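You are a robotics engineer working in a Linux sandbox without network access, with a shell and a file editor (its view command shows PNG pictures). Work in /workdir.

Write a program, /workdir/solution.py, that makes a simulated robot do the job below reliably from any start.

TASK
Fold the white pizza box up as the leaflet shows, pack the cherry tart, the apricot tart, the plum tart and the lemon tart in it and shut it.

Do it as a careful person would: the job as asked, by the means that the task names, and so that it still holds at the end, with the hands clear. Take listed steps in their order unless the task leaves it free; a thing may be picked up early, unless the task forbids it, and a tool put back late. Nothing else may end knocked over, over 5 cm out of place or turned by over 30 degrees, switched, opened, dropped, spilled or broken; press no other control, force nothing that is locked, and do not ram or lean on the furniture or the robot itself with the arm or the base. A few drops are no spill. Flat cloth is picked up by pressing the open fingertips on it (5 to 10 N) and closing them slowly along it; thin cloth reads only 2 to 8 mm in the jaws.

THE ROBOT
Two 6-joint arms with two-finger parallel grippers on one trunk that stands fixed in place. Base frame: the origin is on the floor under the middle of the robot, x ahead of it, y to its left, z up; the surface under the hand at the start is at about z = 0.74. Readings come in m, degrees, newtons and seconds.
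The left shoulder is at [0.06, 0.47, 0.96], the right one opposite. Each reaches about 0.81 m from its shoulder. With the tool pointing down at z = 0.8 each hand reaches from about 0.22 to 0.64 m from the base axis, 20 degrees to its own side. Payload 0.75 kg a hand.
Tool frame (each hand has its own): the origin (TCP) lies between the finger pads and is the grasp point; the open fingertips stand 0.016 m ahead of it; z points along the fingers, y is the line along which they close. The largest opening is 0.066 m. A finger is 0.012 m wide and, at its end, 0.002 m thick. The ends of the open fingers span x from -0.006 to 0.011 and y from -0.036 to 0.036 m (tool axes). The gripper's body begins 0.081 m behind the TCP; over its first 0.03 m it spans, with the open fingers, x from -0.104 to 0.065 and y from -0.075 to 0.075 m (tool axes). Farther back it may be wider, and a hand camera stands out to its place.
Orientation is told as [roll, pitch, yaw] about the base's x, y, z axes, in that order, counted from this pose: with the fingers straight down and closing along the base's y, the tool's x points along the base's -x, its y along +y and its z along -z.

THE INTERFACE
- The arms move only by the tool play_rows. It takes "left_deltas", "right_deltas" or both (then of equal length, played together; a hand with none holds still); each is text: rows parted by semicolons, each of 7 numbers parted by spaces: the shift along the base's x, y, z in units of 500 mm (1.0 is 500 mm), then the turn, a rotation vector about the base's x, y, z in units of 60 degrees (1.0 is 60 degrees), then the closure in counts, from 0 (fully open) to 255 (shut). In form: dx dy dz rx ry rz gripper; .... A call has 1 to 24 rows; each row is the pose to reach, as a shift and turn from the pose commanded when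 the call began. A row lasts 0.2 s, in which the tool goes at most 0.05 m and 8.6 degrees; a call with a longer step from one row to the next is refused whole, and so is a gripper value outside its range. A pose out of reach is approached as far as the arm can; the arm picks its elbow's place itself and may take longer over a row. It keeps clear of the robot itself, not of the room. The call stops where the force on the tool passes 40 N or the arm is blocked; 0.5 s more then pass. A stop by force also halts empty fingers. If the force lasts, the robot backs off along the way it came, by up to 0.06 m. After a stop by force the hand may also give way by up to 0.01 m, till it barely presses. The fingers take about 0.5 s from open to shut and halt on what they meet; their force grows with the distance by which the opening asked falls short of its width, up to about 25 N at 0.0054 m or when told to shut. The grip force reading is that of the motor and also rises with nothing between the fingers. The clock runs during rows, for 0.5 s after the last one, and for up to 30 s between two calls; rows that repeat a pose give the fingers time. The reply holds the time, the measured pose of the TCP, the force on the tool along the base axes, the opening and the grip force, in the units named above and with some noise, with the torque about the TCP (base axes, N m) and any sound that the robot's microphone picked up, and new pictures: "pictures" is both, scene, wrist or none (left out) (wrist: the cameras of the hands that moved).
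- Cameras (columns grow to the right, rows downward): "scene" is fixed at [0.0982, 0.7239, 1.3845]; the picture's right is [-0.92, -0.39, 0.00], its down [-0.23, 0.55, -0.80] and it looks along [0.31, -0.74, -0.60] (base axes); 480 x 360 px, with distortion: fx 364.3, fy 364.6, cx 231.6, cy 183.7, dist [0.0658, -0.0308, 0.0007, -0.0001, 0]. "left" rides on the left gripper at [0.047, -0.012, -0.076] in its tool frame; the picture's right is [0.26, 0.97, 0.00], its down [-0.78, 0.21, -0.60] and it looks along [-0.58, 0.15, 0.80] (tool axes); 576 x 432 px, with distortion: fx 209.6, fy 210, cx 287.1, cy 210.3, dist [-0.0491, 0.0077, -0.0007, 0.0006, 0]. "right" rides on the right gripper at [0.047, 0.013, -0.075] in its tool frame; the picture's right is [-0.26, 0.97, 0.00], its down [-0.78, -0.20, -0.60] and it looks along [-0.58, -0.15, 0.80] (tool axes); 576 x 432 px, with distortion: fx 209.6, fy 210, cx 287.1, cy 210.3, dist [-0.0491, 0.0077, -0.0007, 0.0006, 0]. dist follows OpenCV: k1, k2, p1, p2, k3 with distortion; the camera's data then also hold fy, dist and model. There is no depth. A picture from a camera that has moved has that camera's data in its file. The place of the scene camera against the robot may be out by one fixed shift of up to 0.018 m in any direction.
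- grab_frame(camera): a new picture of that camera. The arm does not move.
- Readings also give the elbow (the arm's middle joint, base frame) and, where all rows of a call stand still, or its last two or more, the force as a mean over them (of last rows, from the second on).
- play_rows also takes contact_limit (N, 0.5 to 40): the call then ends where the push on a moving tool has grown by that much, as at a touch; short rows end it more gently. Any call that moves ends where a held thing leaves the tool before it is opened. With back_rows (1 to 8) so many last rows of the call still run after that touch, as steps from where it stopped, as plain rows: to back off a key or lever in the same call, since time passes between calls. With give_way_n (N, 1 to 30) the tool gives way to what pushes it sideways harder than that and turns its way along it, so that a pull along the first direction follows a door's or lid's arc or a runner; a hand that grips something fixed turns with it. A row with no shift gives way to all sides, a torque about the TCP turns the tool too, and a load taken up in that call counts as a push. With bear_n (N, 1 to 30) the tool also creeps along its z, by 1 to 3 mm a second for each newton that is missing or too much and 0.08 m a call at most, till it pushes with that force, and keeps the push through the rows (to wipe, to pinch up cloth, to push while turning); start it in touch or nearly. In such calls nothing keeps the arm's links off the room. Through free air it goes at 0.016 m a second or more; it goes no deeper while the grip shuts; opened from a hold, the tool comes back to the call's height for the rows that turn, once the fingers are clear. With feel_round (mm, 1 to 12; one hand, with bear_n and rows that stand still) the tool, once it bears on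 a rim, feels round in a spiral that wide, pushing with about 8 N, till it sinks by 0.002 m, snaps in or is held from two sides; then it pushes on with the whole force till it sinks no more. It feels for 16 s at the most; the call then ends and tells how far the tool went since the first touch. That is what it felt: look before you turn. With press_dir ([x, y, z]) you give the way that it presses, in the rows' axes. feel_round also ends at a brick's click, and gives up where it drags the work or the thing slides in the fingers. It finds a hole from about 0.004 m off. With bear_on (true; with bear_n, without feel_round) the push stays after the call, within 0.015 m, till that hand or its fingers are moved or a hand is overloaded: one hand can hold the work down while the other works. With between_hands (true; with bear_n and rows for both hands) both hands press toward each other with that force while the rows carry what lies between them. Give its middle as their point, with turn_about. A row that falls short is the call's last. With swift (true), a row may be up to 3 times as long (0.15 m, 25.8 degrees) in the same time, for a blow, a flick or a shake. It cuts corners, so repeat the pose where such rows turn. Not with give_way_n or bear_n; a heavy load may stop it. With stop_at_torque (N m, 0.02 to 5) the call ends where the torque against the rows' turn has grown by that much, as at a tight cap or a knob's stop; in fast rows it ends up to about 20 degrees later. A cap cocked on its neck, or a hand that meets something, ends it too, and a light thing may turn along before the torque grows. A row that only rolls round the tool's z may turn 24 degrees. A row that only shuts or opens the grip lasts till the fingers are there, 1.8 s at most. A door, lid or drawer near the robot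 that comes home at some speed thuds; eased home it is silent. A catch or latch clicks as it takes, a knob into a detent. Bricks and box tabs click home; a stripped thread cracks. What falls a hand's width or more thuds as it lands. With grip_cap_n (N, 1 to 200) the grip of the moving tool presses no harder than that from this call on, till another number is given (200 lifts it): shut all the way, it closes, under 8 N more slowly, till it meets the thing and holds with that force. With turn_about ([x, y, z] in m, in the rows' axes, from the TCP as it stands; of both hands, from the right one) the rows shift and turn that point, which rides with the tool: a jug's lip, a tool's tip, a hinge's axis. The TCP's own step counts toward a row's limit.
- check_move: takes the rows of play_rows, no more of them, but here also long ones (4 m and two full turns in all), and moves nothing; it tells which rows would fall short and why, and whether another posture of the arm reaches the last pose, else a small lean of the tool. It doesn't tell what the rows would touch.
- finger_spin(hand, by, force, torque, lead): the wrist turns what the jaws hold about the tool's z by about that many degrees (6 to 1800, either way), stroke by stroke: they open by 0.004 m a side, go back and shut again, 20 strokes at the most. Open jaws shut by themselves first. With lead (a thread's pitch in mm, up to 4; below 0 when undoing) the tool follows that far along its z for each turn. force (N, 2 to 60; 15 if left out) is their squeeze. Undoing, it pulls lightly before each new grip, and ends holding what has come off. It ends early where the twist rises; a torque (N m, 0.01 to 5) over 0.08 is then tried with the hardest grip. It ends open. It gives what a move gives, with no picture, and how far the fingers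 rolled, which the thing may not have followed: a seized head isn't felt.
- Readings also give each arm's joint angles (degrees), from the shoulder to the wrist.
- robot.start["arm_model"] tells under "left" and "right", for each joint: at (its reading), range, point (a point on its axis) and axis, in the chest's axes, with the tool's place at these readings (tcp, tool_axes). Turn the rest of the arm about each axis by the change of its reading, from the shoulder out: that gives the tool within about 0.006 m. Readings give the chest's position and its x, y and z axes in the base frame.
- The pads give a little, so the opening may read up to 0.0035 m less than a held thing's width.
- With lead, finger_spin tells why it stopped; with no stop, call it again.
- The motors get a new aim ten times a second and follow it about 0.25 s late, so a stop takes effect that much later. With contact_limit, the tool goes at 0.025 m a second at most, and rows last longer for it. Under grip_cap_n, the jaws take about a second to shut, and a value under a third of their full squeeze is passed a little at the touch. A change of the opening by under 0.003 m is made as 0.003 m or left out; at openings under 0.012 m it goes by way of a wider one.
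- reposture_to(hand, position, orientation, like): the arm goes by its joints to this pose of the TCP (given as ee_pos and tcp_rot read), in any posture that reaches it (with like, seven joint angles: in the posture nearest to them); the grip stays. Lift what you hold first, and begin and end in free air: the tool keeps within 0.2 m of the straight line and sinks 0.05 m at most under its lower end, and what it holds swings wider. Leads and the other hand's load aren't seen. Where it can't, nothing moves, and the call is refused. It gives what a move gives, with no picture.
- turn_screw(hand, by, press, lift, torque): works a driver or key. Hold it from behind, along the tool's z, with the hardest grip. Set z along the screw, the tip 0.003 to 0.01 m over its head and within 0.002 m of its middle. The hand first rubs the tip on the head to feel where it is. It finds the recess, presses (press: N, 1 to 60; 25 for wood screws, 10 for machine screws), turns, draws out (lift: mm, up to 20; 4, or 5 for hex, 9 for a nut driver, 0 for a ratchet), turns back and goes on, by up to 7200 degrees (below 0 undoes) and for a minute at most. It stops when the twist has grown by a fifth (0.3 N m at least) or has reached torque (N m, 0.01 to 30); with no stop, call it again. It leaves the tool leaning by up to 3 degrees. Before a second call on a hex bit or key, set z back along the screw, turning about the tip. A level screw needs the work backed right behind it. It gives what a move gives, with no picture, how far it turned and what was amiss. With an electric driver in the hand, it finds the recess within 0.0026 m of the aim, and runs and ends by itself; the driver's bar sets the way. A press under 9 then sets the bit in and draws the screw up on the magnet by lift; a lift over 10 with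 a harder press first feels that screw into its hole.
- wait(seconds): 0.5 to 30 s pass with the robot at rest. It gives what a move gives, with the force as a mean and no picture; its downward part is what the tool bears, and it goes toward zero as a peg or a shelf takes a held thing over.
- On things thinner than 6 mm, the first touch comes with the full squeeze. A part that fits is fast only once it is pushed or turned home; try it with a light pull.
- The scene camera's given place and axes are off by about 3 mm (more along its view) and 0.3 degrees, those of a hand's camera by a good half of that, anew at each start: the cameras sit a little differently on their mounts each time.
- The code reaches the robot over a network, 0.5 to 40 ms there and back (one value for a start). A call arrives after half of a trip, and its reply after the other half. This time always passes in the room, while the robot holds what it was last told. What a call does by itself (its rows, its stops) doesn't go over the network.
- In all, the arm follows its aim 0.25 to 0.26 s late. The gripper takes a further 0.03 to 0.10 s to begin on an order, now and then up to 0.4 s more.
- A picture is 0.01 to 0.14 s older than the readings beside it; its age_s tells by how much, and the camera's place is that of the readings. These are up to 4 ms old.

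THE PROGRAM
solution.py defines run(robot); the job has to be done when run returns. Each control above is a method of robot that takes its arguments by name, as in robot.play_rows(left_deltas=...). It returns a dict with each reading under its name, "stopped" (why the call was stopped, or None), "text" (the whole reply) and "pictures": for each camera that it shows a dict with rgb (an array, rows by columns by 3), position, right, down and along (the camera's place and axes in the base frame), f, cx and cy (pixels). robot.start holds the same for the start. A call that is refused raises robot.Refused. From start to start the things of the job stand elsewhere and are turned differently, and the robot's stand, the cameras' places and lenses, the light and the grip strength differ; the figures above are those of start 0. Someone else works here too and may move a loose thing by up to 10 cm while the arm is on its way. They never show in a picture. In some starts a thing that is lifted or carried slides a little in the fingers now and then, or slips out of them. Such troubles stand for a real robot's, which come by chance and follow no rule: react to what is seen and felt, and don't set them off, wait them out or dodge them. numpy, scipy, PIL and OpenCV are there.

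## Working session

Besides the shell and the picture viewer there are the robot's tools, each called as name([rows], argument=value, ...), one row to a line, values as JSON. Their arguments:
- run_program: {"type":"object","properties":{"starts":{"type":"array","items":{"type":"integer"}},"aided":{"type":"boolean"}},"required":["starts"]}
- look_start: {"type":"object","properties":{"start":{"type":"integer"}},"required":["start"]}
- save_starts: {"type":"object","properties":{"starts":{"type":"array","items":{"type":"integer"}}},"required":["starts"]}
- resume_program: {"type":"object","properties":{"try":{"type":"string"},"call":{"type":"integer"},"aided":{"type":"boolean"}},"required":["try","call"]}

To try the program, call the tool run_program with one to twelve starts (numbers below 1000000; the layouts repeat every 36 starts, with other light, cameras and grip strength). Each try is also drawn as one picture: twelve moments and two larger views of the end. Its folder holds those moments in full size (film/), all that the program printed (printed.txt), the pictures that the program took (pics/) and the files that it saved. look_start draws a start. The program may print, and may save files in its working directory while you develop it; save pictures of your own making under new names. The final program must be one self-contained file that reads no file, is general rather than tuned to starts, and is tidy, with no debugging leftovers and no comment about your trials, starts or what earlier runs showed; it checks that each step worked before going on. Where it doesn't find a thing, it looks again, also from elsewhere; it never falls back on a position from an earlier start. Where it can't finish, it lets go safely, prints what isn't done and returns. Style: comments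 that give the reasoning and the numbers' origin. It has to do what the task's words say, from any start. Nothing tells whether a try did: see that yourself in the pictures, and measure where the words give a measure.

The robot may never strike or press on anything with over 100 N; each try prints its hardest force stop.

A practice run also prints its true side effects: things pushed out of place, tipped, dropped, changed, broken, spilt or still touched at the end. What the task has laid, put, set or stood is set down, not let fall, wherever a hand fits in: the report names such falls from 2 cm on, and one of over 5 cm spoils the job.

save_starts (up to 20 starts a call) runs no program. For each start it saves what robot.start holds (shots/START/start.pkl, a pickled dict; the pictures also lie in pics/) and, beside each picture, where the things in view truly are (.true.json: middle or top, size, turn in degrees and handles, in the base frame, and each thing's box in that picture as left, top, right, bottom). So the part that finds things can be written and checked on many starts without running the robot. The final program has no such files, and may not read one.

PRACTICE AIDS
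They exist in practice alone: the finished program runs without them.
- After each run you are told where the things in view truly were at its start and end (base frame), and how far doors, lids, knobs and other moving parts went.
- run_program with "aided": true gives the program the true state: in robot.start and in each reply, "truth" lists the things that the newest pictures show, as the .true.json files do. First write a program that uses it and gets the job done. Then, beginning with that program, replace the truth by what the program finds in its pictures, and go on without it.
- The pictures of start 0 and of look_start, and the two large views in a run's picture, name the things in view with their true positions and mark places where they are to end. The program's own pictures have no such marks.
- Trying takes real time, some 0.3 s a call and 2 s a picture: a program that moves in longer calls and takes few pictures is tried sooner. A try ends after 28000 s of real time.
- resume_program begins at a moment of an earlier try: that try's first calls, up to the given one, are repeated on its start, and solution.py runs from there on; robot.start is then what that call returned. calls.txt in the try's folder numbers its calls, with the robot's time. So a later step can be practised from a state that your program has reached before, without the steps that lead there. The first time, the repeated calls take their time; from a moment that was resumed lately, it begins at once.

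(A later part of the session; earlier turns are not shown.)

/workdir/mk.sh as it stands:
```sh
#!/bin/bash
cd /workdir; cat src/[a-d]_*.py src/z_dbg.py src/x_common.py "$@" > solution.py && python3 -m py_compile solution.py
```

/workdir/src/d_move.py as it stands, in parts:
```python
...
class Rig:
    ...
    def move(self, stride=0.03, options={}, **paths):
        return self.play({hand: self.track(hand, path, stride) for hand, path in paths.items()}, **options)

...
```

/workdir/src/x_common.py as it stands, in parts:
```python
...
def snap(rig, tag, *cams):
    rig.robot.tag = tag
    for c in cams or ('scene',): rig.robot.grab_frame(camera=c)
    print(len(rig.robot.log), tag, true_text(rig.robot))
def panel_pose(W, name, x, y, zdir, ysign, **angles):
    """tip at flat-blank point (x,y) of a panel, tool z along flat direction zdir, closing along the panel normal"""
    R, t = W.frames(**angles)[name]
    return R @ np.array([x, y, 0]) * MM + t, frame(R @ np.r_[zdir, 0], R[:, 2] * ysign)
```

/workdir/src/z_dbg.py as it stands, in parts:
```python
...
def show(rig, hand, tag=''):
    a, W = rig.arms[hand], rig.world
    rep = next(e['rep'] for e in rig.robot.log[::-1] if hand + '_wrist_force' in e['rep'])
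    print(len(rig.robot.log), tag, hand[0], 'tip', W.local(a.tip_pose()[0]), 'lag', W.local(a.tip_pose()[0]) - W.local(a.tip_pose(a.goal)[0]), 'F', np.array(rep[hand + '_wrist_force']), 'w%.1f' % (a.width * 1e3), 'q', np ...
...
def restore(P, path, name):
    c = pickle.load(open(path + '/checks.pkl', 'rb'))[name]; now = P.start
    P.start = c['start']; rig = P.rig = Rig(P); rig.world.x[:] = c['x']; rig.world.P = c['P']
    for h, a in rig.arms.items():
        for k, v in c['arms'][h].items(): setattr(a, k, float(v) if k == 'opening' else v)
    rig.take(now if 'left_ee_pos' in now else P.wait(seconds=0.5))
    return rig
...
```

```bash
cd /workdir; cat src/a_arm.py src/b_box.py src/d_move.py
```

```text
import numpy as np
import cv2
from scipy.ndimage import gaussian_filter1d, map_coordinates
from scipy.spatial.transform import Rotation

MM = 0.001
DEG = np.pi / 180
UP = np.array([0.0, 0.0, 1.0])
HANDS = ("left", "right")
TABLE = 0.74                            # height of the work surface
DOWNWARD = np.diag([-1.0, 1.0, -1.0])   # tool axes at roll = pitch = yaw = 0
JOINTS = [0, 1, 3, 4, 5, 6]             # the third of the seven readings is a dummy


def unit(v):
    return np.asarray(v, float) / np.linalg.norm(v)


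def skew(v):
    return np.array([[0, -v[2], v[1]], [v[2], 0, -v[0]], [-v[1], v[0], 0]])


def turn(v):
    """Rotation matrix of a rotation vector."""
    angle = np.sqrt(v[0] ** 2 + v[1] ** 2 + v[2] ** 2)
    k = skew(v) / max(angle, 1e-12)
    return np.eye(3) + np.sin(angle) * k + (1 - np.cos(angle)) * k @ k


def turn_of(R):
    return Rotation.from_matrix(R).as_rotvec()


def tool_axes(reading):
    return Rotation.from_euler("xyz", reading, degrees=True).as_matrix() @ DOWNWARD


class Chain:
    """Kinematics of one arm; joint angles are in radians."""

    def __init__(self, model, chest):
        self.axis = [unit(model["axis"][j]) for j in JOINTS]
        self.point = [np.add(model["point"][j], chest) for j in JOINTS]
        self.zero = np.radians(model["at"])[JOINTS]
        self.limits = np.radians(model["range"])[JOINTS]
        self.tcp = np.add(model["tcp"], chest)
        self.tool = Rotation.from_matrix(np.transpose(model["tool_axes"])).as_matrix()

    def forward(self, q):
        """TCP, tool axes, and each joint's axis and place."""
        R, t, axes, points = np.eye(3), np.zeros(3), [], []
        for axis, point, angle in zip(self.axis, self.point, q - self.zero):
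            axes.append(R @ axis)
            points.append(R @ point + t)
            R = R @ turn(axis * angle)
            t = points[-1] - R @ point
        return R @ self.tcp + t, R @ self.tool, np.array(axes), np.array(points)

    def inverse(self, p, R, q):
        """Joint angles near q for a pose, and by how much they miss it (m)."""
        q = np.array(q, float)
        for _ in range(40):
            p1, R1, axes, points = self.forward(q)
            error = np.r_[p - p1, 0.2 * turn_of(R @ R1.T)]
            if np.abs(error).max() < 2e-6:
                break
            J = np.vstack([np.cross(axes, p1 - points).T, 0.2 * axes.T])
            step = np.linalg.solve(J.T @ J + 1e-6 * np.eye(6), J.T @ error)
            q = np.clip(q + step / max(1.0, np.abs(step).max() / 0.3), *self.limits.T)
        return q, np.linalg.norm(error)


TIP = np.array([4.5, 0.0, 16.0]) * MM   # middle of the fingertips in the tool frame
FULL_WIDTH = 0.066

# What is learnt about each arm from the pictures, with the spread expected beforehand:
# joint zero errors, shift and turn of its foot, shift and turn of its camera on the hand,
# and flex of the joints under the hand's weight (per metre of lever).
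ZERO, FOOT_SHIFT, FOOT_TURN = slice(0, 6), slice(6, 9), slice(9, 12)
EYE_SHIFT, EYE_TURN, FLEX = slice(12, 15), slice(15, 18), slice(18, 24)
ARM_SPREAD = np.r_[np.array([1, 1, 1, 2.5, 2, 3.5]) * DEG, [5 * MM] * 3, [0.5 * DEG] * 3,
                   [1.8 * MM] * 3, [0.2 * DEG] * 3, np.array([0.01, 2, 2, 8, 5, 0.01]) * DEG]


def levers(p, R, axes, points):
    """Lever of the hand's weight (0.12 m behind the TCP) about each joint."""
    return np.einsum("ij,ij->i", np.cross(p - 0.12 * R[:, 2] - points, -UP), axes)


class Arm:
    """One arm: its readings, and the map between them and the true pose of the hand."""

    def __init__(self, name, start, errors):
        self.name = name
        self.chain = Chain(start["arm_model"][name], start["chest position"])
        self.errors = errors            # view into the estimator's state
        self.read(start)
        self.goal = self.q.copy()       # joint angles last aimed at
        self.sent = self.chain.forward(self.q)[:2]      # pose last commanded
        self.way = np.zeros(6)          # direction in which each joint last turned
        self.trim = np.zeros((2, 6))    # learnt extra lead per direction and joint
        self.opening = self.width       # opening last asked for

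    def read(self, reply):
        self.reading = np.array(reply[self.name + "_ee_pos"]), tool_axes(reply[self.name + "_tcp_rot"])
        near = np.radians(reply[self.name + "_joint angles"])[JOINTS]
        self.q = self.chain.inverse(*self.reading, near)[0]
        self.width = reply[self.name + "_width"]

    def true_pose(self, q, slack=0.0):
        """Like Chain.forward, with the learnt errors applied."""
        e, foot = self.errors, self.chain.point[0]
        p, R, axes, points = self.chain.forward(q + e[ZERO] + slack + e[FLEX] * levers(*self.chain.forward(q)))
        T = turn(e[FOOT_TURN])
        shift = foot + e[FOOT_SHIFT]
        return T @ (p - foot) + shift, T @ R, axes @ T.T, (points - foot) @ T.T + shift

    def tip_pose(self, q=None):
        p, R = self.true_pose(self.q if q is None else q)[:2]
        return p + R @ TIP, R

    def joints_for(self, tip, R, near):
        """Readings at which the fingertips truly are at this pose, and the miss (m)."""
        e, foot = self.errors, self.chain.point[0]
        T = turn(e[FOOT_TURN]).T
        q, miss = self.chain.inverse(T @ (tip - R @ TIP - foot - e[FOOT_SHIFT]) + foot, T @ R, near + e[ZERO])
        return q - e[ZERO] - e[FLEX] * levers(*self.chain.forward(q - e[ZERO])), miss

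    def lead(self, q, way):
        """How far the command must lie beyond q for the joints to arrive at q.

        A soft joint sags under the hand's weight and trails by its friction, which at the
        shoulder grows with the load. The figures are measured, in degrees.
        """
        lever = levers(*self.chain.forward(q))
        sag = np.array([0, 3.05, 1.1, 6, 2, 0]) * lever
        friction = np.array([0.18, 0.5 + 1.4 * abs(lever[1]), 0.45, 0.2, 0.2, 0.2])
        trim = self.trim.mean(0) + way * (self.trim[1] - self.trim[0]) / 2
        return (way * friction - sag) * DEG + trim


# ---------------------------------------------------------------------------------------------
# The box. Its frame lies in the middle of the floor, half way through the card, with y toward
# the lid. All figures are millimetres measured on the flat blank; "+" and "-" name the two
# halves along x.

CARD = 2.8 * MM
SIDES = (-1, 1)


def strip(half, y0, y1):
    return [(-half, y0), (half, y0), (half, y1), (-half, y1)]


def make_panels():
    """name -> (parent, point on the hinge, hinge axis, convex outline)."""
    panels = {
        "floor": (None, (0, 0), (1, 0), strip(91.5, -96.6, 96.6)),
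        "front": ("floor", (0, -96.6), (-1, 0), strip(91.5, -144.6, -96.6)),
        "top": ("front", (0, -144.6), (-1, 0), strip(88.5, -151.4, -144.6)),
        "inner": ("top", (0, -151.4), (-1, 0), [(-87, -199), (87, -199), (88.4, -151.4), (-88.4, -151.4)]),
        "back": ("floor", (0, 96.6), (1, 0), strip(91.5, 96.6, 144.6)),
        "lid": ("back", (0, 144.6), (1, 0), strip(86.9, 144.6, 327.4)),
        "flap": ("lid", (0, 327.4), (1, 0), [(-82, 327.4), (82, 327.4), (72, 367), (-72, 367)]),
    }
    for s in SIDES:
        def mirrored(points):
            return [(s * x, y) for x, y in points][::s]
        side = named("side", s)
        panels[side] = ("floor", (s * 91.5, 0), (0, -s), mirrored(
            [(91.5, -93.2), (139.5, -93.2), (139.5, 93.2), (91.5, 93.2)]))
        panels[named("front ear", s)] = (side, (0, -93.2), (-1, 0), mirrored(
            [(94, -154), (129.5, -154), (137.8, -132), (137.8, -93.2), (94, -93.2)]))
        panels[named("back ear", s)] = (side, (0, 93.2), (1, 0), mirrored(
            [(94, 93.2), (138, 93.2), (138, 127), (128.6, 147.2), (94, 147.2)]))
        panels[named("wing", s)] = ("lid", (s * 86.9, 0), (0, -s), mirrored(
            [(86.9, 149), (99, 153), (112, 166.5), (127, 193.5), (127, 304.3), (86.9, 321)]))
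    return {name: (parent, np.r_[point, 0] * MM, np.r_[axis, 0.0], np.array(outline) * MM)
            for name, (parent, point, axis, outline) in panels.items()}


def named(part, s):
    return part + ("+" if s > 0 else "-")


PANELS = make_panels()
NAMES = list(PANELS)


def lineage(name):
    return [] if name == "floor" else lineage(PANELS[name][0]) + [name]


def panel_frames(R, origin, angles):
    """name -> (R, t) that carries a point of the flat blank to its place; angles by NAMES."""
    frames = {"floor": (R, origin)}
    for name, angle in zip(NAMES[1:], angles[1:]):
        parent, point, axis, _ = PANELS[name]
        Rp, tp = frames[parent]
        Rc = Rp @ turn(axis * angle)
        frames[name] = Rc, tp + Rp @ point - Rc @ point
    return frames


def outline_edges(outline):
    """Start, direction, outward normal and length of each edge of an anticlockwise outline."""
    step = np.roll(outline, -1, 0) - outline
    length = np.linalg.norm(step, axis=1)
    along = step / length[:, None]
    return outline, along, along[:, ::-1] * [1, -1], length


EDGES = {name: outline_edges(PANELS[name][3]) for name in NAMES}


def on_hinge(name, point):
    _, origin, axis, _ = PANELS[name]
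    return name != "floor" and abs(np.cross(axis, np.r_[point, 0] - origin)[2]) < 0.1 * MM


def make_marks():
    """Points along the lines that show in a picture: (panel, point, outward normal, kind)."""
    marks = []
    for k, name in enumerate(NAMES[1:], 1):
        children = [c for c in NAMES if PANELS[c][0] == name]
        for start, along, out, length in zip(*EDGES[name]):
            middle = start + along * length / 2
            if length < 15 * MM or any(on_hinge(c, middle) for c in children):
                continue
            kind = HINGE if on_hinge(name, middle) else CUT
            for t in np.linspace(4 * MM, length - 4 * MM, max(2, int(length / (5.5 * MM)))):
                point = start + along * t
                if name == "inner" and out[1] < -0.9:       # two tabs stand out by 3 mm
                    if min(abs(abs(point[0]) - x * MM) for x in (33.5, 67.5)) < 3 * MM:
                        continue
                    point = point + out * 3 * MM * (33.5 * MM < abs(point[0]) < 67.5 * MM)
                marks.append((k, *point, 0, *out, 0, kind))
    for x in np.arange(38, 66, 4.5):                        # the two slots in the floor
        marks += [(0, s * x * MM, -89.8 * MM, 0, 0, 1, 0, SLOT) for s in SIDES]
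    marks = np.array(marks)
    return marks[:, 0].astype(int), marks[:, 1:4], marks[:, 4:7], marks[:, 7].astype(int)


CUT, HINGE, SLOT = range(3)
MARK_PANEL, MARK_POINT, MARK_OUT, MARK_KIND = make_marks()
MOVED_BY = np.array([[hinge in lineage(name) for hinge in NAMES] for name in NAMES])


def first_hit(frames, eye, points):
    """Panel that the ray from eye through each point meets first (-1: none), and how far off."""
    rays = points - eye
    rays = rays / np.linalg.norm(rays, axis=1)[:, None]
    which, reach = np.full(len(rays), -1), np.full(len(rays), np.inf)
    for k, name in enumerate(NAMES):
        R, t = frames[name]
        origin, local = R.T @ (eye - t), rays @ R
        far = -origin[2] / np.where(np.abs(local[:, 2]) < 1e-6, 1e-6, local[:, 2])
        start, _, out, _ = EDGES[name]
        outside = ((origin[:2] + far[:, None] * local[:, :2]) @ out.T - (start * out).sum(1)).max(1)
        hit = (far > 0) & (far < reach) & (outside < 0)
        which[hit], reach[hit] = k, far[hit]
    return which, reach


# ---------------------------------------------------------------------------------------------
# Moving. Paths are laid out for the true fingertips, turned into joint angles, and sent with
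# the lead that the soft joints need.

class Halted(Exception):
    """A call ended early: by force, by a blocked arm or by a row out of reach."""


def frame(z, y):
    """Tool axes with z as given and y as near to the given one as can be."""
    z = unit(z)
    y = unit(y - z * np.dot(y, z))
    return np.column_stack([np.cross(y, z), y, z])


def counts(opening):
    """Closure for an opening; measured to be linear within a millimetre."""
    return int(np.clip(round(255 * (1 - opening / FULL_WIDTH)), 0, 255))


def between(a, b, t):
    return a[0] + (b[0] - a[0]) * t, turn(turn_of(b[1] @ a[1].T) * t) @ a[1]


def steps_apart(a, b, stride, swing):
    return max(np.linalg.norm(b[0] - a[0]) / stride, np.linalg.norm(turn_of(b[1] @ a[1].T)) / swing)


class Rig:
    def __init__(self, robot):
        self.robot = robot
        self.world = World(robot.start)
        self.arms = self.world.arms

    def take(self, reply):
        for arm in self.arms.values():
            arm.read(reply)
        return reply

    def jump(self, hand, q):
        """Go by the joints through free air; afterwards the commanded pose is known exactly."""
        arm = self.arms[hand]
        way = np.clip((q - arm.q) / (0.3 * DEG), -1, 1)
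        p, R = arm.chain.forward(q + arm.lead(q, way))[:2]
        angles = Rotation.from_matrix(R @ DOWNWARD).as_euler("xyz", degrees=True)
        self.take(self.robot.reposture_to(hand=hand, position=p.tolist(), orientation=angles.tolist(),
                                          like=np.degrees(np.insert(q, 2, 0)).tolist()))
        arm.goal, arm.way, arm.sent = q, way, (p, R)

    def play(self, tracks, **options):
        """tracks: hand -> one (joint angles, opening) a row; the shorter track waits at its end."""
        length = max(map(len, tracks.values()))
        rows = {hand: [] for hand in tracks}
        for i in range(length):
            targets = {}
            for hand, track in tracks.items():
                arm = self.arms[hand]
                q, arm.opening = track[min(i, len(track) - 1)]
                arm.way = np.clip(arm.way + (q - arm.goal) / (0.1 * DEG), -1, 1)
                arm.goal = q
                last = rows[hand][-1][0] if rows[hand] else arm.sent
                targets[hand] = last, arm.chain.forward(q + arm.lead(q, arm.way))[:2]
            parts = int(max(steps_apart(a, b, 0.048, 8.3 * DEG) for a, b in targets.values())) + 1
            for hand, (a, b) in targets.items():
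                rows[hand] += [(between(a, b, k / parts), counts(self.arms[hand].opening)) for k in range(1, parts + 1)]
        length = max(map(len, rows.values()))
        for first in range(0, length, 24):
            texts = {}
            for hand in rows:
                arm, chunk = self.arms[hand], rows[hand][first:first + 24]
                texts[hand + "_deltas"] = "; ".join(
                    " ".join(f"{v:.6f}" for v in np.r_[(p - arm.sent[0]) / 0.5, turn_of(R @ arm.sent[1].T) / (60 * DEG)])
                    + f" {closure}" for (p, R), closure in chunk)
                arm.sent = chunk[-1][0]
            reply = self.take(self.robot.play_rows(**texts, **options))
            if reply["stopped"] or "out of reach" in reply["text"]:
                raise Halted(reply["stopped"] or "out of reach")
        return reply

    def track(self, hand, path, stride):
        """Rows along straight lines through the poses (tip, axes[, opening]) of a path."""
        arm = self.arms[hand]
        q, opening, rows = arm.goal, arm.opening, []
        last = arm.tip_pose(q)
        for pose in path:
            opening = pose[2] if len(pose) > 2 else opening
            parts = int(steps_apart(last, pose, stride, 6 * DEG)) + 1
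            for k in range(1, parts + 1):
                q, miss = arm.joints_for(*between(last, pose, k / parts), q)
                if miss > 1 * MM:
                    raise Halted("a pose is out of reach")
                rows.append((q, opening))
            last = pose
        return rows

    def move(self, stride=0.03, options={}, **paths):
        return self.play({hand: self.track(hand, path, stride) for hand, path in paths.items()}, **options)

    def learn(self, hand):
        """In free air: take what the joints fell short by into their lead."""
        arm = self.arms[hand]
        short = np.clip(arm.goal - arm.q, -0.6 * DEG, 0.6 * DEG)
        arm.trim += 0.7 * short * np.array([1 - arm.way, 1 + arm.way]) / 2
        arm.goal = arm.q.copy()

    def look(self, *cameras, play=0.3):
        views = [self.world.view(name, self.robot.grab_frame(camera=name)["pictures"][name]) for name in cameras]
        return self.world.update(views, play), views
```

```bash
cd /workdir; cat src/c_see.py src/z_dbg.py src/x_common.py
```

```text
# ---------------------------------------------------------------------------------------------
# Seeing. One Kalman filter holds the errors of both arms and of the scene camera, the place of
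# the box and the angle of each fold. Every picture corrects it by the card's edges.

def block(xs, ys, zs):
    return np.array([(x, y, z) for x in xs for y in ys for z in zs]) * MM


def finger_corners(width, s):
    """Corners of a finger in the tool frame: a wedge that thickens toward its root."""
    w = width / 2 / MM
    levels = [((-0.5, 9.5), (0, 2.5), 16), ((-12, 25), (2, 21), -36), ((-17, 32), (3, 25), -49), ((-19, 27), (4, 26), -68)]
    return np.vstack([block(xs, [s * (w + y) for y in ys], [z]) for xs, ys, z in levels])


def arm_solids(arm):
    """Corner points of convex solids that cover an arm: fingers first."""
    p, R, _, points = arm.true_pose(arm.q)
    hand = [finger_corners(arm.width, s) for s in SIDES] + [
        block((-35, 35), (-70, 70), (-70, -125)), block((-110, 65), (-25, 25), (-75, -135)),
        block((-35, 35), (-35, 35), (-125, -225))]
    cube = block((-45, 45), (-45, 45), (-45, 45))
    links = [np.vstack([points[a] + cube, points[b] + cube]) for a, b in ((0, 1), (1, 2), (2, 4))]
    return [solid @ R.T + p for solid in hand] + links


class View:
    """One picture with its lens; the camera's pose comes from the filter."""

    def __init__(self, name, picture, arm=None):
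        self.name, self.picture, self.arm = name, picture, arm
        self.rgb = picture["rgb"]
        self.shade = np.log(cv2.GaussianBlur(self.rgb.mean(2).astype(np.float32), (0, 0), 0.7) + 12)
        self.focal = np.array([picture["f"], picture.get("fy", picture["f"])])
        self.centre = np.array([picture["cx"], picture["cy"]])
        self.dist = np.array(picture.get("dist", np.zeros(5)), float)
        axes = Rotation.from_matrix(np.column_stack([picture[k] for k in ("right", "down", "along")])).as_matrix()
        self.told = np.array(picture["position"], float), axes
        self.eye, self.axes = self.told
        self.slack = np.zeros(6)        # play in the joints, for this picture alone
        if arm:
            self.q, (p, R) = arm.q.copy(), arm.reading
            self.mount = R.T @ (self.eye - p), R.T @ axes

    def project(self, points):
        """Pixels of points, and whether each lies before the camera and in the picture."""
        local = (points - self.eye) @ self.axes
        xy = local[:, :2] / np.maximum(local[:, 2:], 0.004)
        r2 = (xy ** 2).sum(1, keepdims=True)
        k1, k2, p1, p2, k3 = self.dist
        r = np.minimum(r2, 3.5 if self.arm else 1.0)    # the lens model holds only so far out
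        cross = 2 * xy[:, :1] * xy[:, 1:]
        tangential = (r2 == r) * (cross * [p1, p2] + (r + 2 * xy ** 2) * [p2, p1])
        pixels = (xy * (1 + r * (k1 + r * (k2 + r * k3))) + tangential) * self.focal + self.centre
        inside = (pixels > 3).all(1) & (pixels < np.array(self.shade.shape[::-1]) - 4).all(1)
        return pixels, inside & (local[:, 2] > 0.02)

    def rays(self, pixels):
        K = np.array([[self.focal[0], 0, self.centre[0]], [0, self.focal[1], self.centre[1]], [0, 0, 1]])
        xy = cv2.undistortPointsIter(np.array(pixels, float).reshape(-1, 1, 2), K, self.dist,
                                     None, None, (cv2.TERM_CRITERIA_COUNT, 20, 0)).reshape(-1, 2)
        return np.column_stack([xy, np.ones(len(xy))]) @ self.axes.T

    def on_level(self, pixels, z):
        rays = self.rays(pixels)
        return self.eye + rays * ((z - self.eye[2]) / np.minimum(rays[:, 2], -1e-3))[:, None]

    def hide(self, solids):
        """Mark the pixels behind these solids as unusable."""
        mask = np.zeros(self.shade.shape, np.uint8)
        for corners in solids:
            depth = (corners - self.eye) @ self.axes[:, 2] - 0.005
            a, b = np.nonzero((depth[:, None] > 0) & (depth[None] <= 0))
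            cuts = corners[a] + (corners[b] - corners[a]) * (depth[a] / (depth[a] - depth[b]))[:, None]
            front = np.vstack([corners[depth > 0], cuts])
            if len(front) > 2:
                # straight edges bend in the lens, so points between the corners count too
                between = np.vstack([(front[:, None] * t + front[None] * (1 - t)).reshape(-1, 3) for t in (0.25, 0.5)])
                pixels = np.clip(self.project(between)[0], -20000, 20000)
                cv2.fillConvexPoly(mask, cv2.convexHull(pixels.astype(np.int32)), 1)
        if self.arm:
            mask[int(0.8 * len(mask)):] = 1             # the finger rail
        self.hidden = cv2.dilate(mask, np.ones((11, 11) if self.arm else (5, 5), np.uint8))

    def across(self, points, along):
        """Pixels, image normals, and pixels per metre across lines through these points."""
        pixels, seen = self.project(points)
        slopes = np.stack([(self.project(points + 1e-4 * e)[0] - pixels) / 1e-4 for e in np.eye(3)], 2)
        tangent = np.einsum("nij,nj->ni", slopes, along)
        normal = tangent[:, ::-1] * [1, -1] / (np.linalg.norm(tangent, axis=1)[:, None] + 1e-9)
        return pixels, seen, normal, np.einsum("ni,nij->nj", normal, slopes), np.linalg.norm(tangent, axis=1)

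    def profiles(self, pixels, normal, half):
        """Brightness (log) across lines in half-pixel steps, and where it may be used."""
        steps = np.arange(-half, half + 0.1, 0.5)
        rows, cols = (pixels[:, i:i + 1] + normal[:, i:i + 1] * steps for i in (1, 0))
        shade = sum(map_coordinates(self.shade, [rows + d * normal[:, :1], cols - d * normal[:, 1:]],
                                    order=1, mode="nearest") for d in (-2, 0, 2)) / 3
        return steps, shade, map_coordinates(self.hidden, [rows, cols], order=0, cval=1) == 0


def peak(steps, score, strength):
    """Place of each row's highest score, refined on the parabola through its strength."""
    k = np.clip(score.argmax(1), 1, len(steps) - 2)
    a, b, c = (strength[np.arange(len(k)), k + d] for d in (-1, 0, 1))
    bend = np.minimum(a - 2 * b + c, -1e-9)
    found = (score[np.arange(len(k)), k] > 0) & (b >= a) & (b >= c)
    return steps[k] + np.clip(0.25 * (a - c) / bend, -0.25, 0.25), b, found


ARM_STATE = {"left": slice(0, 24), "right": slice(24, 48)}
SCENE, PLACE, TILT, FOLDS = slice(48, 54), slice(54, 57), slice(57, 60), slice(60, 60 + len(NAMES))
SIZE = FOLDS.stop
YAW = TILT.start + 2


class World:
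    def __init__(self, start):
        self.x = np.zeros(SIZE)
        self.x[PLACE.start + 2] = TABLE + CARD / 2
        self.P = np.diag(np.r_[ARM_SPREAD, ARM_SPREAD, [10 * MM] * 3, [0.3 * DEG] * 3, 0.02, 0.02, 0.3 * MM,
                               0.05 * DEG, 0.05 * DEG, 3 * DEG, [0.2 * DEG] * len(NAMES)] ** 2)
        self.arms = {hand: Arm(hand, start, self.x[ARM_STATE[hand]]) for hand in HANDS}

    # ---- the box as now believed

    def box_axes(self):
        return turn(np.r_[self.x[TILT][:2], 0]) @ turn(UP * self.x[YAW])

    def at(self, x, y, z=0.0):
        """Base-frame point for millimetres in the box's frame, z counted from the table."""
        return np.r_[self.x[PLACE][:2], TABLE] + self.towards(x, y, z) * MM

    def towards(self, x, y, z=0.0):
        return turn(UP * self.x[YAW]) @ np.array([x, y, z], float)

    def local(self, point):
        return turn(UP * self.x[YAW]).T @ (point - self.at(0, 0)) / MM

    def angle(self, name):
        return self.x[FOLDS][NAMES.index(name)] / DEG

    def doubt(self, name):
        k = FOLDS.start + NAMES.index(name)
        return np.sqrt(self.P[k, k]) / DEG

    def frames(self, **angles):
        folds = self.x[FOLDS].copy()
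        for name, angle in angles.items():
            folds[NAMES.index(name)] = angle * DEG
        return panel_frames(self.box_axes(), self.x[PLACE], folds)

    def reset(self, k, value, spread):
        self.x[k] = value
        self.P[k, :] = self.P[:, k] = 0
        self.P[k, k] = spread ** 2

    def expect(self, name, angle, spread):
        self.reset(FOLDS.start + NAMES.index(name), angle * DEG, spread * DEG)

    def loosen(self, shift, yaw, fold=0.0):
        """Allow for the box having slid (mm, degrees) and for its raised folds having crept."""
        for k, spread in ((PLACE.start, shift * MM), (PLACE.start + 1, shift * MM), (YAW, yaw * DEG)):
            self.P[k, k] += spread ** 2
        for k in range(FOLDS.start, SIZE):
            self.P[k, k] += (fold * DEG) ** 2 * (abs(self.x[k]) > 3 * DEG)

    # ---- cameras

    def view(self, name, picture):
        view = View(name, picture, self.arms.get(name))
        self.aim(view)
        solids = {hand: arm_solids(arm) for hand, arm in self.arms.items()}
        view.hide([s for hand in HANDS for s in (solids[hand][:2] + solids[hand][5:7] if hand == name else solids[hand])])
        return view

    def aim(self, view):
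        """Set the view's true pose; return how its shift and turn follow the state and the slack."""
        by_state, by_slack = np.zeros((6, SIZE)), np.zeros((6, 6))
        if view.arm is None:
            view.eye, view.axes = view.told[0] + self.x[SCENE][:3], turn(self.x[SCENE][3:]) @ view.told[1]
            by_state[:, SCENE] = np.eye(6)
            return by_state, by_slack
        arm, e = view.arm, view.arm.errors
        p, R, axes, points = arm.true_pose(view.q, view.slack)
        view.eye, view.axes = p + R @ (view.mount[0] + e[EYE_SHIFT]), R @ turn(e[EYE_TURN]) @ view.mount[1]
        by_slack = np.vstack([np.cross(axes, view.eye - points).T, axes.T])
        J = by_state[:, ARM_STATE[arm.name]]
        J[:, ZERO], J[:, FLEX] = by_slack, by_slack * levers(p, R, axes, points)
        J[:3, FOOT_SHIFT], J[:3, EYE_SHIFT], J[3:, EYE_TURN] = np.eye(3), R, R
        J[:, FOOT_TURN] = np.vstack([-skew(view.eye - points[0]), np.eye(3)])
        return by_state, by_slack

    # ---- measuring

    def marks_in(self, view, frames, chosen=slice(None)):
        """The marks that this view should show, and what each should look like."""
        panel, kind = MARK_PANEL[chosen], MARK_KIND[chosen]
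        Rs, ts = (np.array([frames[name][i] for name in NAMES]) for i in (0, 1))
        R = Rs[panel]
        points = np.einsum("nij,nj->ni", R, MARK_POINT[chosen]) + ts[panel]
        out, face = np.einsum("nij,nj->ni", R, MARK_OUT[chosen]), R[:, :, 2]
        _, seen, normal, slope, stretch = view.across(points, np.cross(face, out))
        scale = np.linalg.norm(slope, axis=1) + 1e-9
        facing = (slope * out).sum(1) / scale
        normal, slope = (v * np.where(facing < 0, -1, 1)[:, None] for v in (normal, slope))
        distance = np.linalg.norm(points - view.eye, axis=1)
        seen &= (np.abs(facing) > 0.08) & (first_hit(frames, view.eye, points)[1] > distance - 4 * MM)
        # the outline of thick card is the edge of whichever face lies farther out in the picture
        rim = points + face * (np.sign((slope * face).sum(1)) * CARD / 2)[:, None]
        beyond = slope / scale[:, None] ** 2
        behind = first_hit(frames, view.eye, rim + 1.5 * beyond)[0]
        clear = (behind < 0) & (first_hit(frames, view.eye, rim + 5 * beyond)[0] < 0)
        level = (behind >= 0) & (np.abs((Rs[behind, :, 2] * face).sum(1)) > 0.97)
        line = (kind == SLOT) | (kind == HINGE) & level
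        step = (behind >= 0) & ~level & ~line
        nearer = points + face * (np.sign(((view.eye - points) * face).sum(1)) * CARD / 2)[:, None]
        points = np.where((line | step & (kind == HINGE))[:, None], nearer, rim)
        pixels = view.project(points)[0]
        # marks that crowd in the picture repeat one another
        weight = np.minimum(1.0, stretch * 5.5 * MM / 7)
        keep = seen & (clear & ~line | line | step)
        marks = dict(panel=panel, kind=kind, points=points, pixels=pixels, normal=normal, slope=slope,
                     clear=clear & ~line, line=line, weight=weight)
        return {key: value[keep] for key, value in marks.items()}

    def strengths(self, view, marks, half):
        """How much each place across the marks looks as it should; 1 is the least that counts."""
        steps, shade, usable = view.profiles(marks["pixels"], marks["normal"], half + 4)
        fall = -2 * gaussian_filter1d(shade, 1.5, axis=1, order=1)
        dip = gaussian_filter1d(shade - shade.mean(1, keepdims=True), 5, axis=1, order=2, truncate=5) * 25
        slot, clear, line = (m[:, None] for m in (marks["kind"] == SLOT, marks["clear"], marks["line"]))
        # card is over twice as bright as the table; folds and creases differ by a few per cent
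        strength = np.where(clear, fall / 0.06, np.where(line, dip / np.where(slot, 0.05, 0.008), np.abs(fall) / 0.012))
        strength[~clear & ~slot & (np.abs(gaussian_filter1d(np.abs(fall), 4, axis=1)) > 0.07)] = 0
        return steps[8:-8], strength[:, 8:-8] * usable[:, 8:-8], usable[:, 8:-8]

    def jacobian(self, view, frames, marks):
        """Change of each mark's place across its line with the state and the view's slack."""
        points, slope = marks["points"], marks["slope"]
        by_state, by_slack = self.aim(view)
        by_camera = -np.hstack([slope, np.cross(points - view.eye, slope)])
        H = by_camera @ by_state
        H[:, PLACE], H[:, TILT] = slope, np.cross(points - self.x[PLACE], slope)
        for k, name in enumerate(NAMES[1:], 1):
            (R, t), (_, point, axis, _) = frames[name], PANELS[name]
            H[:, FOLDS.start + k] = MOVED_BY[marks["panel"], k] * (np.cross(points - R @ point - t, slope) @ (R @ axis))
        return H, by_camera @ by_slack

    def update(self, views, play=0.3):
        """Fit the state to the views; play is the joints' expected slack in degrees.

        Returns the share of the card's outline against the table that was found in place.
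        """
        n = SIZE + 6 * len(views)
        prior = np.zeros((n, n))
        prior[:SIZE, :SIZE], prior[SIZE:, SIZE:] = self.P, np.eye(n - SIZE) * (play * DEG) ** 2
        start, inverse = np.r_[self.x, np.zeros(n - SIZE)], np.linalg.inv(prior)
        state, settled = start.copy(), 0
        # the search band starts as wide as the doubt and narrows to the sharpness of an edge
        for narrow in (1, 0.8, 0.6, 0.45, 0.3, 0.2, 0.12, 0.06, 0, 0):
            frames, information, pull, tally = self.frames(), inverse.copy(), inverse @ (start - state), np.zeros(2)
            for i, view in enumerate(views):
                self.aim(view)
                marks = self.marks_in(view, frames)
                if not len(marks["panel"]):
                    continue
                H = np.zeros((len(marks["panel"]), n))
                H[:, :SIZE], H[:, SIZE + 6 * i:SIZE + 6 * i + 6] = self.jacobian(view, frames, marks)
                band = 1.2 + narrow * np.minimum(np.sqrt(((H @ prior) * H).sum(1)), 16)
                steps, strength, usable = self.strengths(view, marks, np.ceil(2.5 * band.max()))
                near = np.exp(-0.5 * (steps / (1.5 * band[:, None])) ** 2) * (np.abs(steps) < 2.5 * band[:, None])
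                offset, found, ok = peak(steps, np.sqrt(np.maximum(strength, 0)) * (strength > 1) * near, strength)
                sure = marks["clear"] | (marks["kind"] == SLOT)
                ok &= sure | (band < 4)                 # faint lines are mistaken from afar
                noise = np.where(sure, 1.0, 2.5) * np.maximum(1, band / 2)
                weight = ok * marks["weight"] / noise ** 2 / (1 + (offset / band) ** 2) ** 2
                information += (H * weight[:, None]).T @ H
                pull += H.T @ (weight * offset)
                counted = marks["clear"] * usable[:, len(steps) // 2] * marks["weight"]
                tally += (counted * ok * (np.abs(offset) < 1.5)).sum(), counted.sum()
            state += np.linalg.solve(information, pull)
            self.x[:] = state[:SIZE]
            for i, view in enumerate(views):
                view.slack = state[SIZE + 6 * i:SIZE + 6 * i + 6].copy()
        self.P = np.linalg.inv(information)[:SIZE, :SIZE]
        for view in views:
            self.aim(view)
        return tally[0] / max(tally[1], 10)


# ======== development only ========
import sys, pickle, time, traceback, os
np.set_printoptions(precision=1, suppress=True, linewidth=220)
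class Proxy:
    def __init__(s, robot):
        s._r = robot; s.start = robot.start; s.Refused = robot.Refused; s.log = []; s.tag = ''; s.truth = {}; s.rig = None
        s.seen(robot.start)
    def seen(s, rep):
        s.fresh = set()
        for t in rep.get('truth') or []:
            s.truth[t['name']] = t; s.fresh.add(t['name'])
    def __getattr__(s, name):
        def call(**kw):
            try: rep = getattr(s._r, name)(**kw)
            except Exception as e:
                s.log.append({'name': name, 'args': kw, 'rep': {}, 'refused': str(e), 'tag': s.tag}); print('REFUSED', name, str(e)[:300]); raise
            s.log.append({'name': name, 'args': kw, 'rep': rep, 'tag': s.tag})
            if s.rig: s.log[-1]['state'] = dict(x=s.rig.world.x.copy(), arms={h: dict(goal=a.goal.copy(), way=a.way.copy(), trim=a.trim.copy(), sent=a.sent) for h, a in s.rig.arms.items()})
            if rep.get('pictures'): s.seen(rep)
            if rep.get('stopped'): print(len(s.log), 'STOPPED', rep['stopped'])
            for line in rep.get('text', '').split('\n'):
                if 'sound' in line.lower() or 'heard' in line.lower() or 'reach' in line or 'short' in line: print(len(s.log), 'TEXT', line[:300])
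            return rep
        return call
TRUE = {'front': 'front wall', 'top': 'wall top', 'inner': 'inner wall', 'back': 'back wall', 'lid': 'lid', 'flap': 'lid flap'}
for _s, _n in (('+', 'right'), ('-', 'left')):
    TRUE.update({'side' + _s: _n + ' side', 'front ear' + _s: _n + ' front ear', 'back ear' + _s: _n + ' back ear', 'wing' + _s: _n + ' lid wing'})
def true_angles(P):
    return {n: P.truth['white pizza box ' + t].get('now') for n, t in TRUE.items() if 'white pizza box ' + t in P.truth}
def true_text(P):
    b = P.truth.get('white pizza box')
    if not b: return ''
    return 'box(%.1f %.1f %.1f y%.1f t%.1f) ' % (*np.array(b['centre']) * 1e3, b['yaw'], b.get('tilt', 0)) + ' '.join(
        '%s%s=%.1f' % ('' if 'white pizza box ' + TRUE[n] in P.fresh else '?', n.replace('front ear', 'fe').replace('back ear', 'be'), a) for n, a in true_angles(P).items() if abs(a) >= 0.25)
def show(rig, hand, tag=''):
    a, W = rig.arms[hand], rig.world
    rep = next(e['rep'] for e in rig.robot.log[::-1] if hand + '_wrist_force' in e['rep'])
    print(len(rig.robot.log), tag, hand[0], 'tip', W.local(a.tip_pose()[0]), 'lag', W.local(a.tip_pose()[0]) - W.local(a.tip_pose(a.goal)[0]), 'F', np.array(rep[hand + '_wrist_force']), 'w%.1f' % (a.width * 1e3), 'q', np.round(a.q / DEG))
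def adopt_truth(rig, pose=False):
    P, W = rig.robot, rig.world
    for n, a in true_angles(P).items():
        if 'white pizza box ' + TRUE[n] in P.fresh: W.expect(n, a, 1.0)
    if pose:
        b = P.truth['white pizza box']; W.x[PLACE][:2] = b['centre'][:2]; W.x[YAW] = b['yaw'] * DEG
def checkpoint(rig, name):
    rig.robot.checks[name] = dict(call=len(rig.robot.log), x=rig.world.x.copy(), P=rig.world.P.copy(), start={k: v for k, v in rig.robot.start.items() if k != 'pictures'},
        arms={h: {k: np.copy(getattr(a, k)) if k != 'sent' else a.sent for k in ('goal', 'sent', 'way', 'trim', 'opening')} for h, a in rig.arms.items()})
    print('CHECKPOINT', name, len(rig.robot.log))
def restore(P, path, name):
    c = pickle.load(open(path + '/checks.pkl', 'rb'))[name]; now = P.start
    P.start = c['start']; rig = P.rig = Rig(P); rig.world.x[:] = c['x']; rig.world.P = c['P']
    for h, a in rig.arms.items():
        for k, v in c['arms'][h].items(): setattr(a, k, float(v) if k == 'opening' else v)
    rig.take(now if 'left_ee_pos' in now else P.wait(seconds=0.5))
    return rig
def run(robot):
    sys.stdout = open('out.txt', 'w', buffering=1)
    P = Proxy(robot); P.checks = {}
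    try: experiment(P)
    except Exception: print(traceback.format_exc())
    finally:
        pickle.dump({'start': robot.start, 'log': P.log}, open('log.pkl', 'wb')); pickle.dump(P.checks, open('checks.pkl', 'wb'))

def lean(W, dx, dy, yaxis):
    """tool axes: z leaning toward box x by dx deg and y by dy deg"""
    return frame(W.towards(np.tan(dx * DEG), np.tan(dy * DEG), -1), W.towards(*yaxis))
def jumpto(rig, hand, tip, R):
    a = rig.arms[hand]; q, miss = a.joints_for(tip, R, a.q); assert miss < 1e-3, miss
    rig.jump(hand, q)
def finger(point, R, s, w):
    return point - R[:, 1] * s * w / 2, R, w
def calibrate(rig):
    W, P = rig.world, rig.robot
    adopt_truth(rig, True)
    print('q0', W.update([W.view(n, P.start['pictures'][n]) for n in ('scene', 'left', 'right')]))
    jumpto(rig, 'left', W.at(-20, 300, 200), lean(W, 0, -20, (1, 0, 0)))
    jumpto(rig, 'right', W.at(-20, -220, 200), lean(W, 0, 20, (-1, 0, 0)))
    print(rig.look('scene', 'left', 'right')[0])
    rig.move(left=[(W.at(-20, 200, 100), lean(W, 0, -35, (1, 0, 0)))], right=[(W.at(-40, -150, 100), lean(W, 10, 20, (-1, 0, 0)))])
    for h in HANDS: show(rig, h); rig.learn(h)
    print(rig.look('left', 'right')[0])
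def snap(rig, tag, *cams):
    rig.robot.tag = tag
    for c in cams or ('scene',): rig.robot.grab_frame(camera=c)
    print(len(rig.robot.log), tag, true_text(rig.robot))
def panel_pose(W, name, x, y, zdir, ysign, **angles):
    """tip at flat-blank point (x,y) of a panel, tool z along flat direction zdir, closing along the panel normal"""
    R, t = W.frames(**angles)[name]
    return R @ np.array([x, y, 0]) * MM + t, frame(R @ np.r_[zdir, 0], R[:, 2] * ysign)
```

```bash
cd /workdir; cat src/e4.py src/e9.py src/e10.py src/e11.py; cat w/dump.py w/dbgview.py; ls start0 start0/pics runs/019_start22 runs/019_start22/film; cat runs/019_start22/printed.txt | tail -30
```

```text
def experiment(P):
    rig = restore(P, '/workdir/runs/008_start22', 'down'); W = rig.world
    RL = lean(W, 0, -38, (1, 0, 0)); RR = lean(W, 10, 15, (-1, 0, 0))
    rig.move(stride=.01, left=[(W.at(0, 78, 15), RL, 0), (W.at(0, 50, 15), RL, 0), (W.at(0, 58, -20), RL, 0)], right=[finger(W.at(-148, -30, 14), RR, 1, .066)]); show(rig, 'left'); rig.learn('right')
    W.loosen(3, 1); print(rig.look('right')[0], W.x[PLACE] * 1e3, W.x[YAW] / DEG, true_text(P))
    y = -20
    rig.move(stride=.004, right=[finger(W.at(-145, y, -2), RR, 1, .066)]); show(rig, 'right', 'down')
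    r = 48 - 14
    rig.move(stride=.004, right=[finger(W.at(-91.5 - r, y, -2), RR, 1, .066)]); show(rig, 'right', 'push'); snap(rig, 'push', 'right')
    for th in (10, 20, 30, 45, 60):
        rig.move(stride=.002, right=[finger(W.at(-91.5 - r * np.cos(th * DEG), y, r * np.sin(th * DEG)), RR, 1, .066)]); show(rig, 'right', th); snap(rig, f'arc{th}', 'right')
    show(rig, 'left')
    for x in (-90, -75, -60):
        rig.move(stride=.01, right=[finger(W.at(-135, y, 33), RR, 1, .066)]); snap(rig, 'released', 'right')
        rig.move(stride=.006, right=[finger(W.at(x, y, 30), RR, 1, .066)]); show(rig, 'right', x); snap(rig, f'x{x}', 'right')
    rig.move(stride=.01, right=[finger(W.at(-135, y, 33), RR, 1, .066)]); snap(rig, 'released', 'right')
    for i in range(2): P.wait(seconds=15); snap(rig, 'wait', 'right')
def experiment(P):
    rig = restore(P, '/workdir/runs/017_start22', 'side'); W = rig.world
    RL = lean(W, 0, -38, (1, 0, 0)); RL2 = lean(W, -15, -35, (1, 0, 0))
    rig.move(stride=.02, left=[(W.at(-40, 44, 25), RL, 0), (W.at(-60, -35, 20), RL2, 0)], right=[(W.at(-140, -170, 90), lean(W, 0, 32, (0, 1, 0)), .03)]); rig.learn('right'); rig.learn('left')
    rig.move(stride=.005, left=[(W.at(-60, -33, -7), RL2, 0)]); show(rig, 'left')
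    P.grab_frame(camera='right'); adopt_truth(rig); W.loosen(5, 2); print(rig.look('right')[0], W.x[PLACE] * 1e3, W.x[YAW] / DEG, true_text(P))
    g = lambda d, th, w: (*panel_pose(W, 'front ear-', -126, -93.2 - d, (0, 1), 1, **{'side-': th, 'front ear-': 58}), w)
    rig.move(stride=.015, right=[g(75, 0, .026), g(16, 0, .026)]); show(rig, 'right'); snap(rig, 'around', 'right')
    rig.move(right=[g(16, 0, 0)] * 3); show(rig, 'right'); snap(rig, 'grip', 'right')
    checkpoint(rig, 'grip')
    for th in (10, 20, 30, 45, 60, 75):
        rig.move(stride=.004, right=[g(16, th, 0)]); show(rig, 'right', th); snap(rig, f'arc{th}', 'right')
    show(rig, 'left')
    rig.move(stride=.004, right=[g(16, 50, 0), g(16, 30, 0)]); show(rig, 'right', th); snap(rig, f'back', 'right')
    rig.move(right=[g(16, 30, .026)] * 3 + [g(80, 30, .026)]); snap(rig, 'released', 'right', 'scene')
    checkpoint(rig, 'side')
def experiment(P):
    rig = restore(P, '/workdir/runs/018_start22', 'grip'); W = rig.world
    g = lambda d, th, w: (*panel_pose(W, 'front ear-', -126, -93.2 - d, (0, 1), 1, **{'side-': th, 'front ear-': 58}), w)
    rig.move(stride=.004, right=[g(16, th, 0) for th in (15, 30, 40, 48)]); snap(rig, 'lifted', 'right')
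    rig.move(stride=.004, right=[g(16, 30, 0), g(16, 20, 0)])
    rig.move(right=[g(16, 20, .026)] * 3 + [g(80, 20, .026)]); snap(rig, 'released', 'right')
    RL2 = lean(W, -15, -35, (1, 0, 0)); RL = lean(W, 0, -35, (1, 0, 0)); RR = lean(W, 0, 10, (-1, 0, 0))
    rig.move(left=[(W.at(-60, -35, 30), RL2, 0), (W.at(0, 200, 150), RL, 0)], right=[(W.at(-130, -100, 110), RR, 0), (W.at(-133, 0, 60), RR, 0)])
    checkpoint(rig, 'side')
    for z in (35, 25, 18, 14, 10, 6):
        rig.move(stride=.004, right=[(W.at(-133, 0, z), RR, 0)]); P.wait(seconds=1); show(rig, 'right', z); snap(rig, f'z{z}', 'right')
    rig.move(stride=.004, right=[(W.at(-133, 0, 40), RR, 0)]); snap(rig, 'released', 'right')
def experiment(P):
    rig = restore(P, '/workdir/runs/008_start22', 'down'); W = rig.world
    RL = lean(W, -5, -30, (1, 0, 0)); y = 20
    rig.move(stride=.01, left=[(W.at(0, 78, 20), RL, 0), (W.at(10, 30, 20), RL, 0)], right=[finger(W.at(-150, -40, 20), lean(W, 10, 15, (-1, 0, 0)), 1, .066)]); rig.learn('right'); rig.learn('left')
    rig.move(stride=.005, left=[(W.at(10, 33, -12), RL, 0)]); show(rig, 'left')
    for dx, w, s, depth, stride in ((6, .066, 1, 4, .001), (6, .066, 1, 10, .001), (14, .066, 1, 4, .001), (14, .066, 1, 10, .001), (25, .066, 1, 10, .001), (25, 0, 0, 10, .001), (-2, .03, 2, 10, .001)):
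        RR = lean(W, dx, 0, (-1, 0, 0)) if s != 2 else lean(W, 25, 0, (0, 1, 0))
        if s == 2: w = 0; s = 0; off = -5
        else: off = -2 * (w == 0)
        f = lambda x, z: finger(W.at(x + off, y, z), RR, s, w)
        rig.move(stride=.015, right=[f(-150, 30), f(-147, 12)]); rig.learn('right')
        W.loosen(4, 1); q = rig.look('right')[0]
        rig.move(stride=.004, right=[f(-143, -2.5)]); p, R = rig.arms['right'].tip_pose(); z0 = W.local(p + R[:, 1] * w / 2 * s)[2]
        rig.move(stride=.004, right=[f(-139.5 + depth, z0 - 1)], left=[(W.at(10 - depth * .8, 33, -12), RL, 0)]); print('---', dx, w, depth, 'z0 %.1f q %.2f' % (z0, q)); show(rig, 'right', 'push')
        out = []
        for z in (3, 6, 9, 12, 16):
            rig.move(stride=stride, right=[f(-139.5 + depth + z * z / 96, z0 + z)]); P.grab_frame(camera='right'); a = rig.arms['right']; p, R = a.tip_pose(); c = W.local(p + R[:, 1] * w / 2 * s)
            out.append('%.1f (x%.1f z%.1f)' % (true_angles(P)['side-'], c[0], c[2] - z0))
        print(out, true_text(P)[:30])
        rig.move(stride=.01, right=[f(-150, 25)], left=[(W.at(10, 33, -12), RL, 0)])
import sys,pickle,cv2,numpy as np
# dump.py rundir out scale cols  call[:cam] ...   (call numbers as in log.pkl, 1-based; a-b ranges)
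D=pickle.load(open(sys.argv[1]+'/log.pkl','rb')); L=D['log']; out,sc,cols=sys.argv[2],float(sys.argv[3]),int(sys.argv[4]); ims=[]
for a in sys.argv[5:]:
    k,_,cam=a.partition(':'); lo,_,hi=k.partition('-')
    for i in range(int(lo),min(len(L),int(hi or lo))+1):
        for n,c in ((L[i-1]['rep'] if i else D['start']).get('pictures') or {}).items():
            if cam and n[0] not in cam: continue
            im=cv2.resize(c['rgb'][:,:,::-1],(int(576*sc),int(432*sc)),interpolation=cv2.INTER_CUBIC if sc>1 else cv2.INTER_AREA)
            im=(255*(im/255.)**0.75).astype(np.uint8)
            cv2.putText(im,f"{i} {n} {L[i-1].get('tag','')}",(3,14),0,0.5,(0,255,255),1); ims.append(im)
while len(ims)%cols: ims.append(ims[0]*0)
cv2.imwrite(out,np.vstack([np.hstack(ims[i:i+cols]) for i in range(0,len(ims),cols)]))
def overlay(W,view,scale=1.0):
    im=(255*(view.rgb[:,:,::-1]/255.)**0.75).astype(np.uint8); im[view.hidden>0]=im[view.hidden>0]*0.8+np.array([40,0,0])
    k=scale*576/im.shape[1]; im=cv2.resize(im,None,fx=k,fy=k,interpolation=cv2.INTER_CUBIC)
    m=W.marks_in(view,W.frames())
    for p,c,l in zip(m['pixels'],m['clear'],m['line']):
        if not view.hidden[int(np.clip(p[1],0,view.hidden.shape[0]-1)),int(np.clip(p[0],0,view.hidden.shape[1]-1))]:
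            cv2.circle(im,tuple(int(v) for v in ((p+.5)*k-.5)*4),4,(0,0,255) if c else (255,0,0) if l else (0,160,0),-1,cv2.LINE_AA,2)
    return im
def sheet(ims,cols,out):
    ims=list(ims)
    while len(ims)%cols: ims.append(ims[0]*0)
    cv2.imwrite(out,np.vstack([np.hstack(ims[i:i+cols]) for i in range(0,len(ims),cols)]))
runs/019_start22:
calls.txt
checks.pkl
film
film.png
log.pkl
out.txt
pics
printed.txt
solution.py

runs/019_start22/film:
00_41s.png
01_47s.png
02_47s.png
03_53s.png
04_60s.png
05_60s.png
06_66s.png
07_66s.png
08_71s.png
09_77s.png
10_77s.png
11_77s.png

start0:
pics

start0/pics:
000_left.json
000_left.png
000_right.json
000_right.png
000_scene.json
000_scene.png
```

View /workdir/start0/pics/000_scene.png

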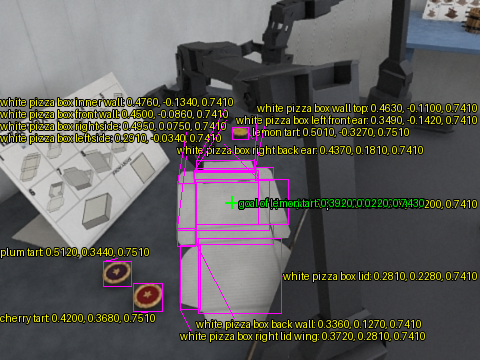

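```bash
cd /workdir; cat > src/e12.py <<'EOF'
def experiment(P):
    rig = restore(P, '/workdir/runs/018_start22', 'grip'); W = rig.world
    g = lambda d, th, w: (*panel_pose(W, 'front ear-', -126, -93.2 - d, (0, 1), 1, **{'side-': th, 'front ear-': 58}), w)
    def release(tag):
        rig.move(stride=.004, right=[g(16, 30, 0), g(16, 20, 0)])
        rig.move(right=[g(16, 20, .03)] * 3); snap(rig, tag, 'right')
        rig.move(right=[g(16, 20, 0)] * 4)
    def up(): rig.move(stride=.004, right=[g(16, th, 0) for th in (30, 40, 48)]); snap(rig, 'lifted', 'right'); show(rig, 'right')
    rig.move(stride=.004, right=[g(16, 15, 0)])
    up(); release('quick')
    up()
    for i in range(3): P.wait(seconds=30); snap(rig, 'held', 'right')
    release('after hold')
    for i in range(4):
        up(); rig.move(stride=.006, right=[g(16, 20, 0)])
    up(); release('after cycles')
EOF
./mk.sh src/e12.py; cat runs/018_start22/calls.txt | tail -22 | cut -c1-100; python3 -c "
import pickle;print({k:v['call'] for k,v in pickle.load(open('runs/018_start22/checks.pkl','rb')).items()})"
```

```text
45 41.1 s play_rows
46 41.1 s grab_frame
47 41.1 s grab_frame
48 43.1 s play_rows
49 44.6 s play_rows
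50 44.6 s grab_frame
51 44.7 s grab_frame
52 47.0 s play_rows
53 47.0 s grab_frame
54 48.3 s play_rows
55 48.3 s grab_frame
56 49.3 s play_rows
57 49.3 s grab_frame
58 50.2 s play_rows
59 50.2 s grab_frame
60 51.2 s play_rows
61 51.2 s grab_frame
62 52.3 s play_rows
63 52.4 s grab_frame
64 53.5 s play_rows
65 53.5 s grab_frame
66 54.4 s play_rows
{'grip': 8}
```

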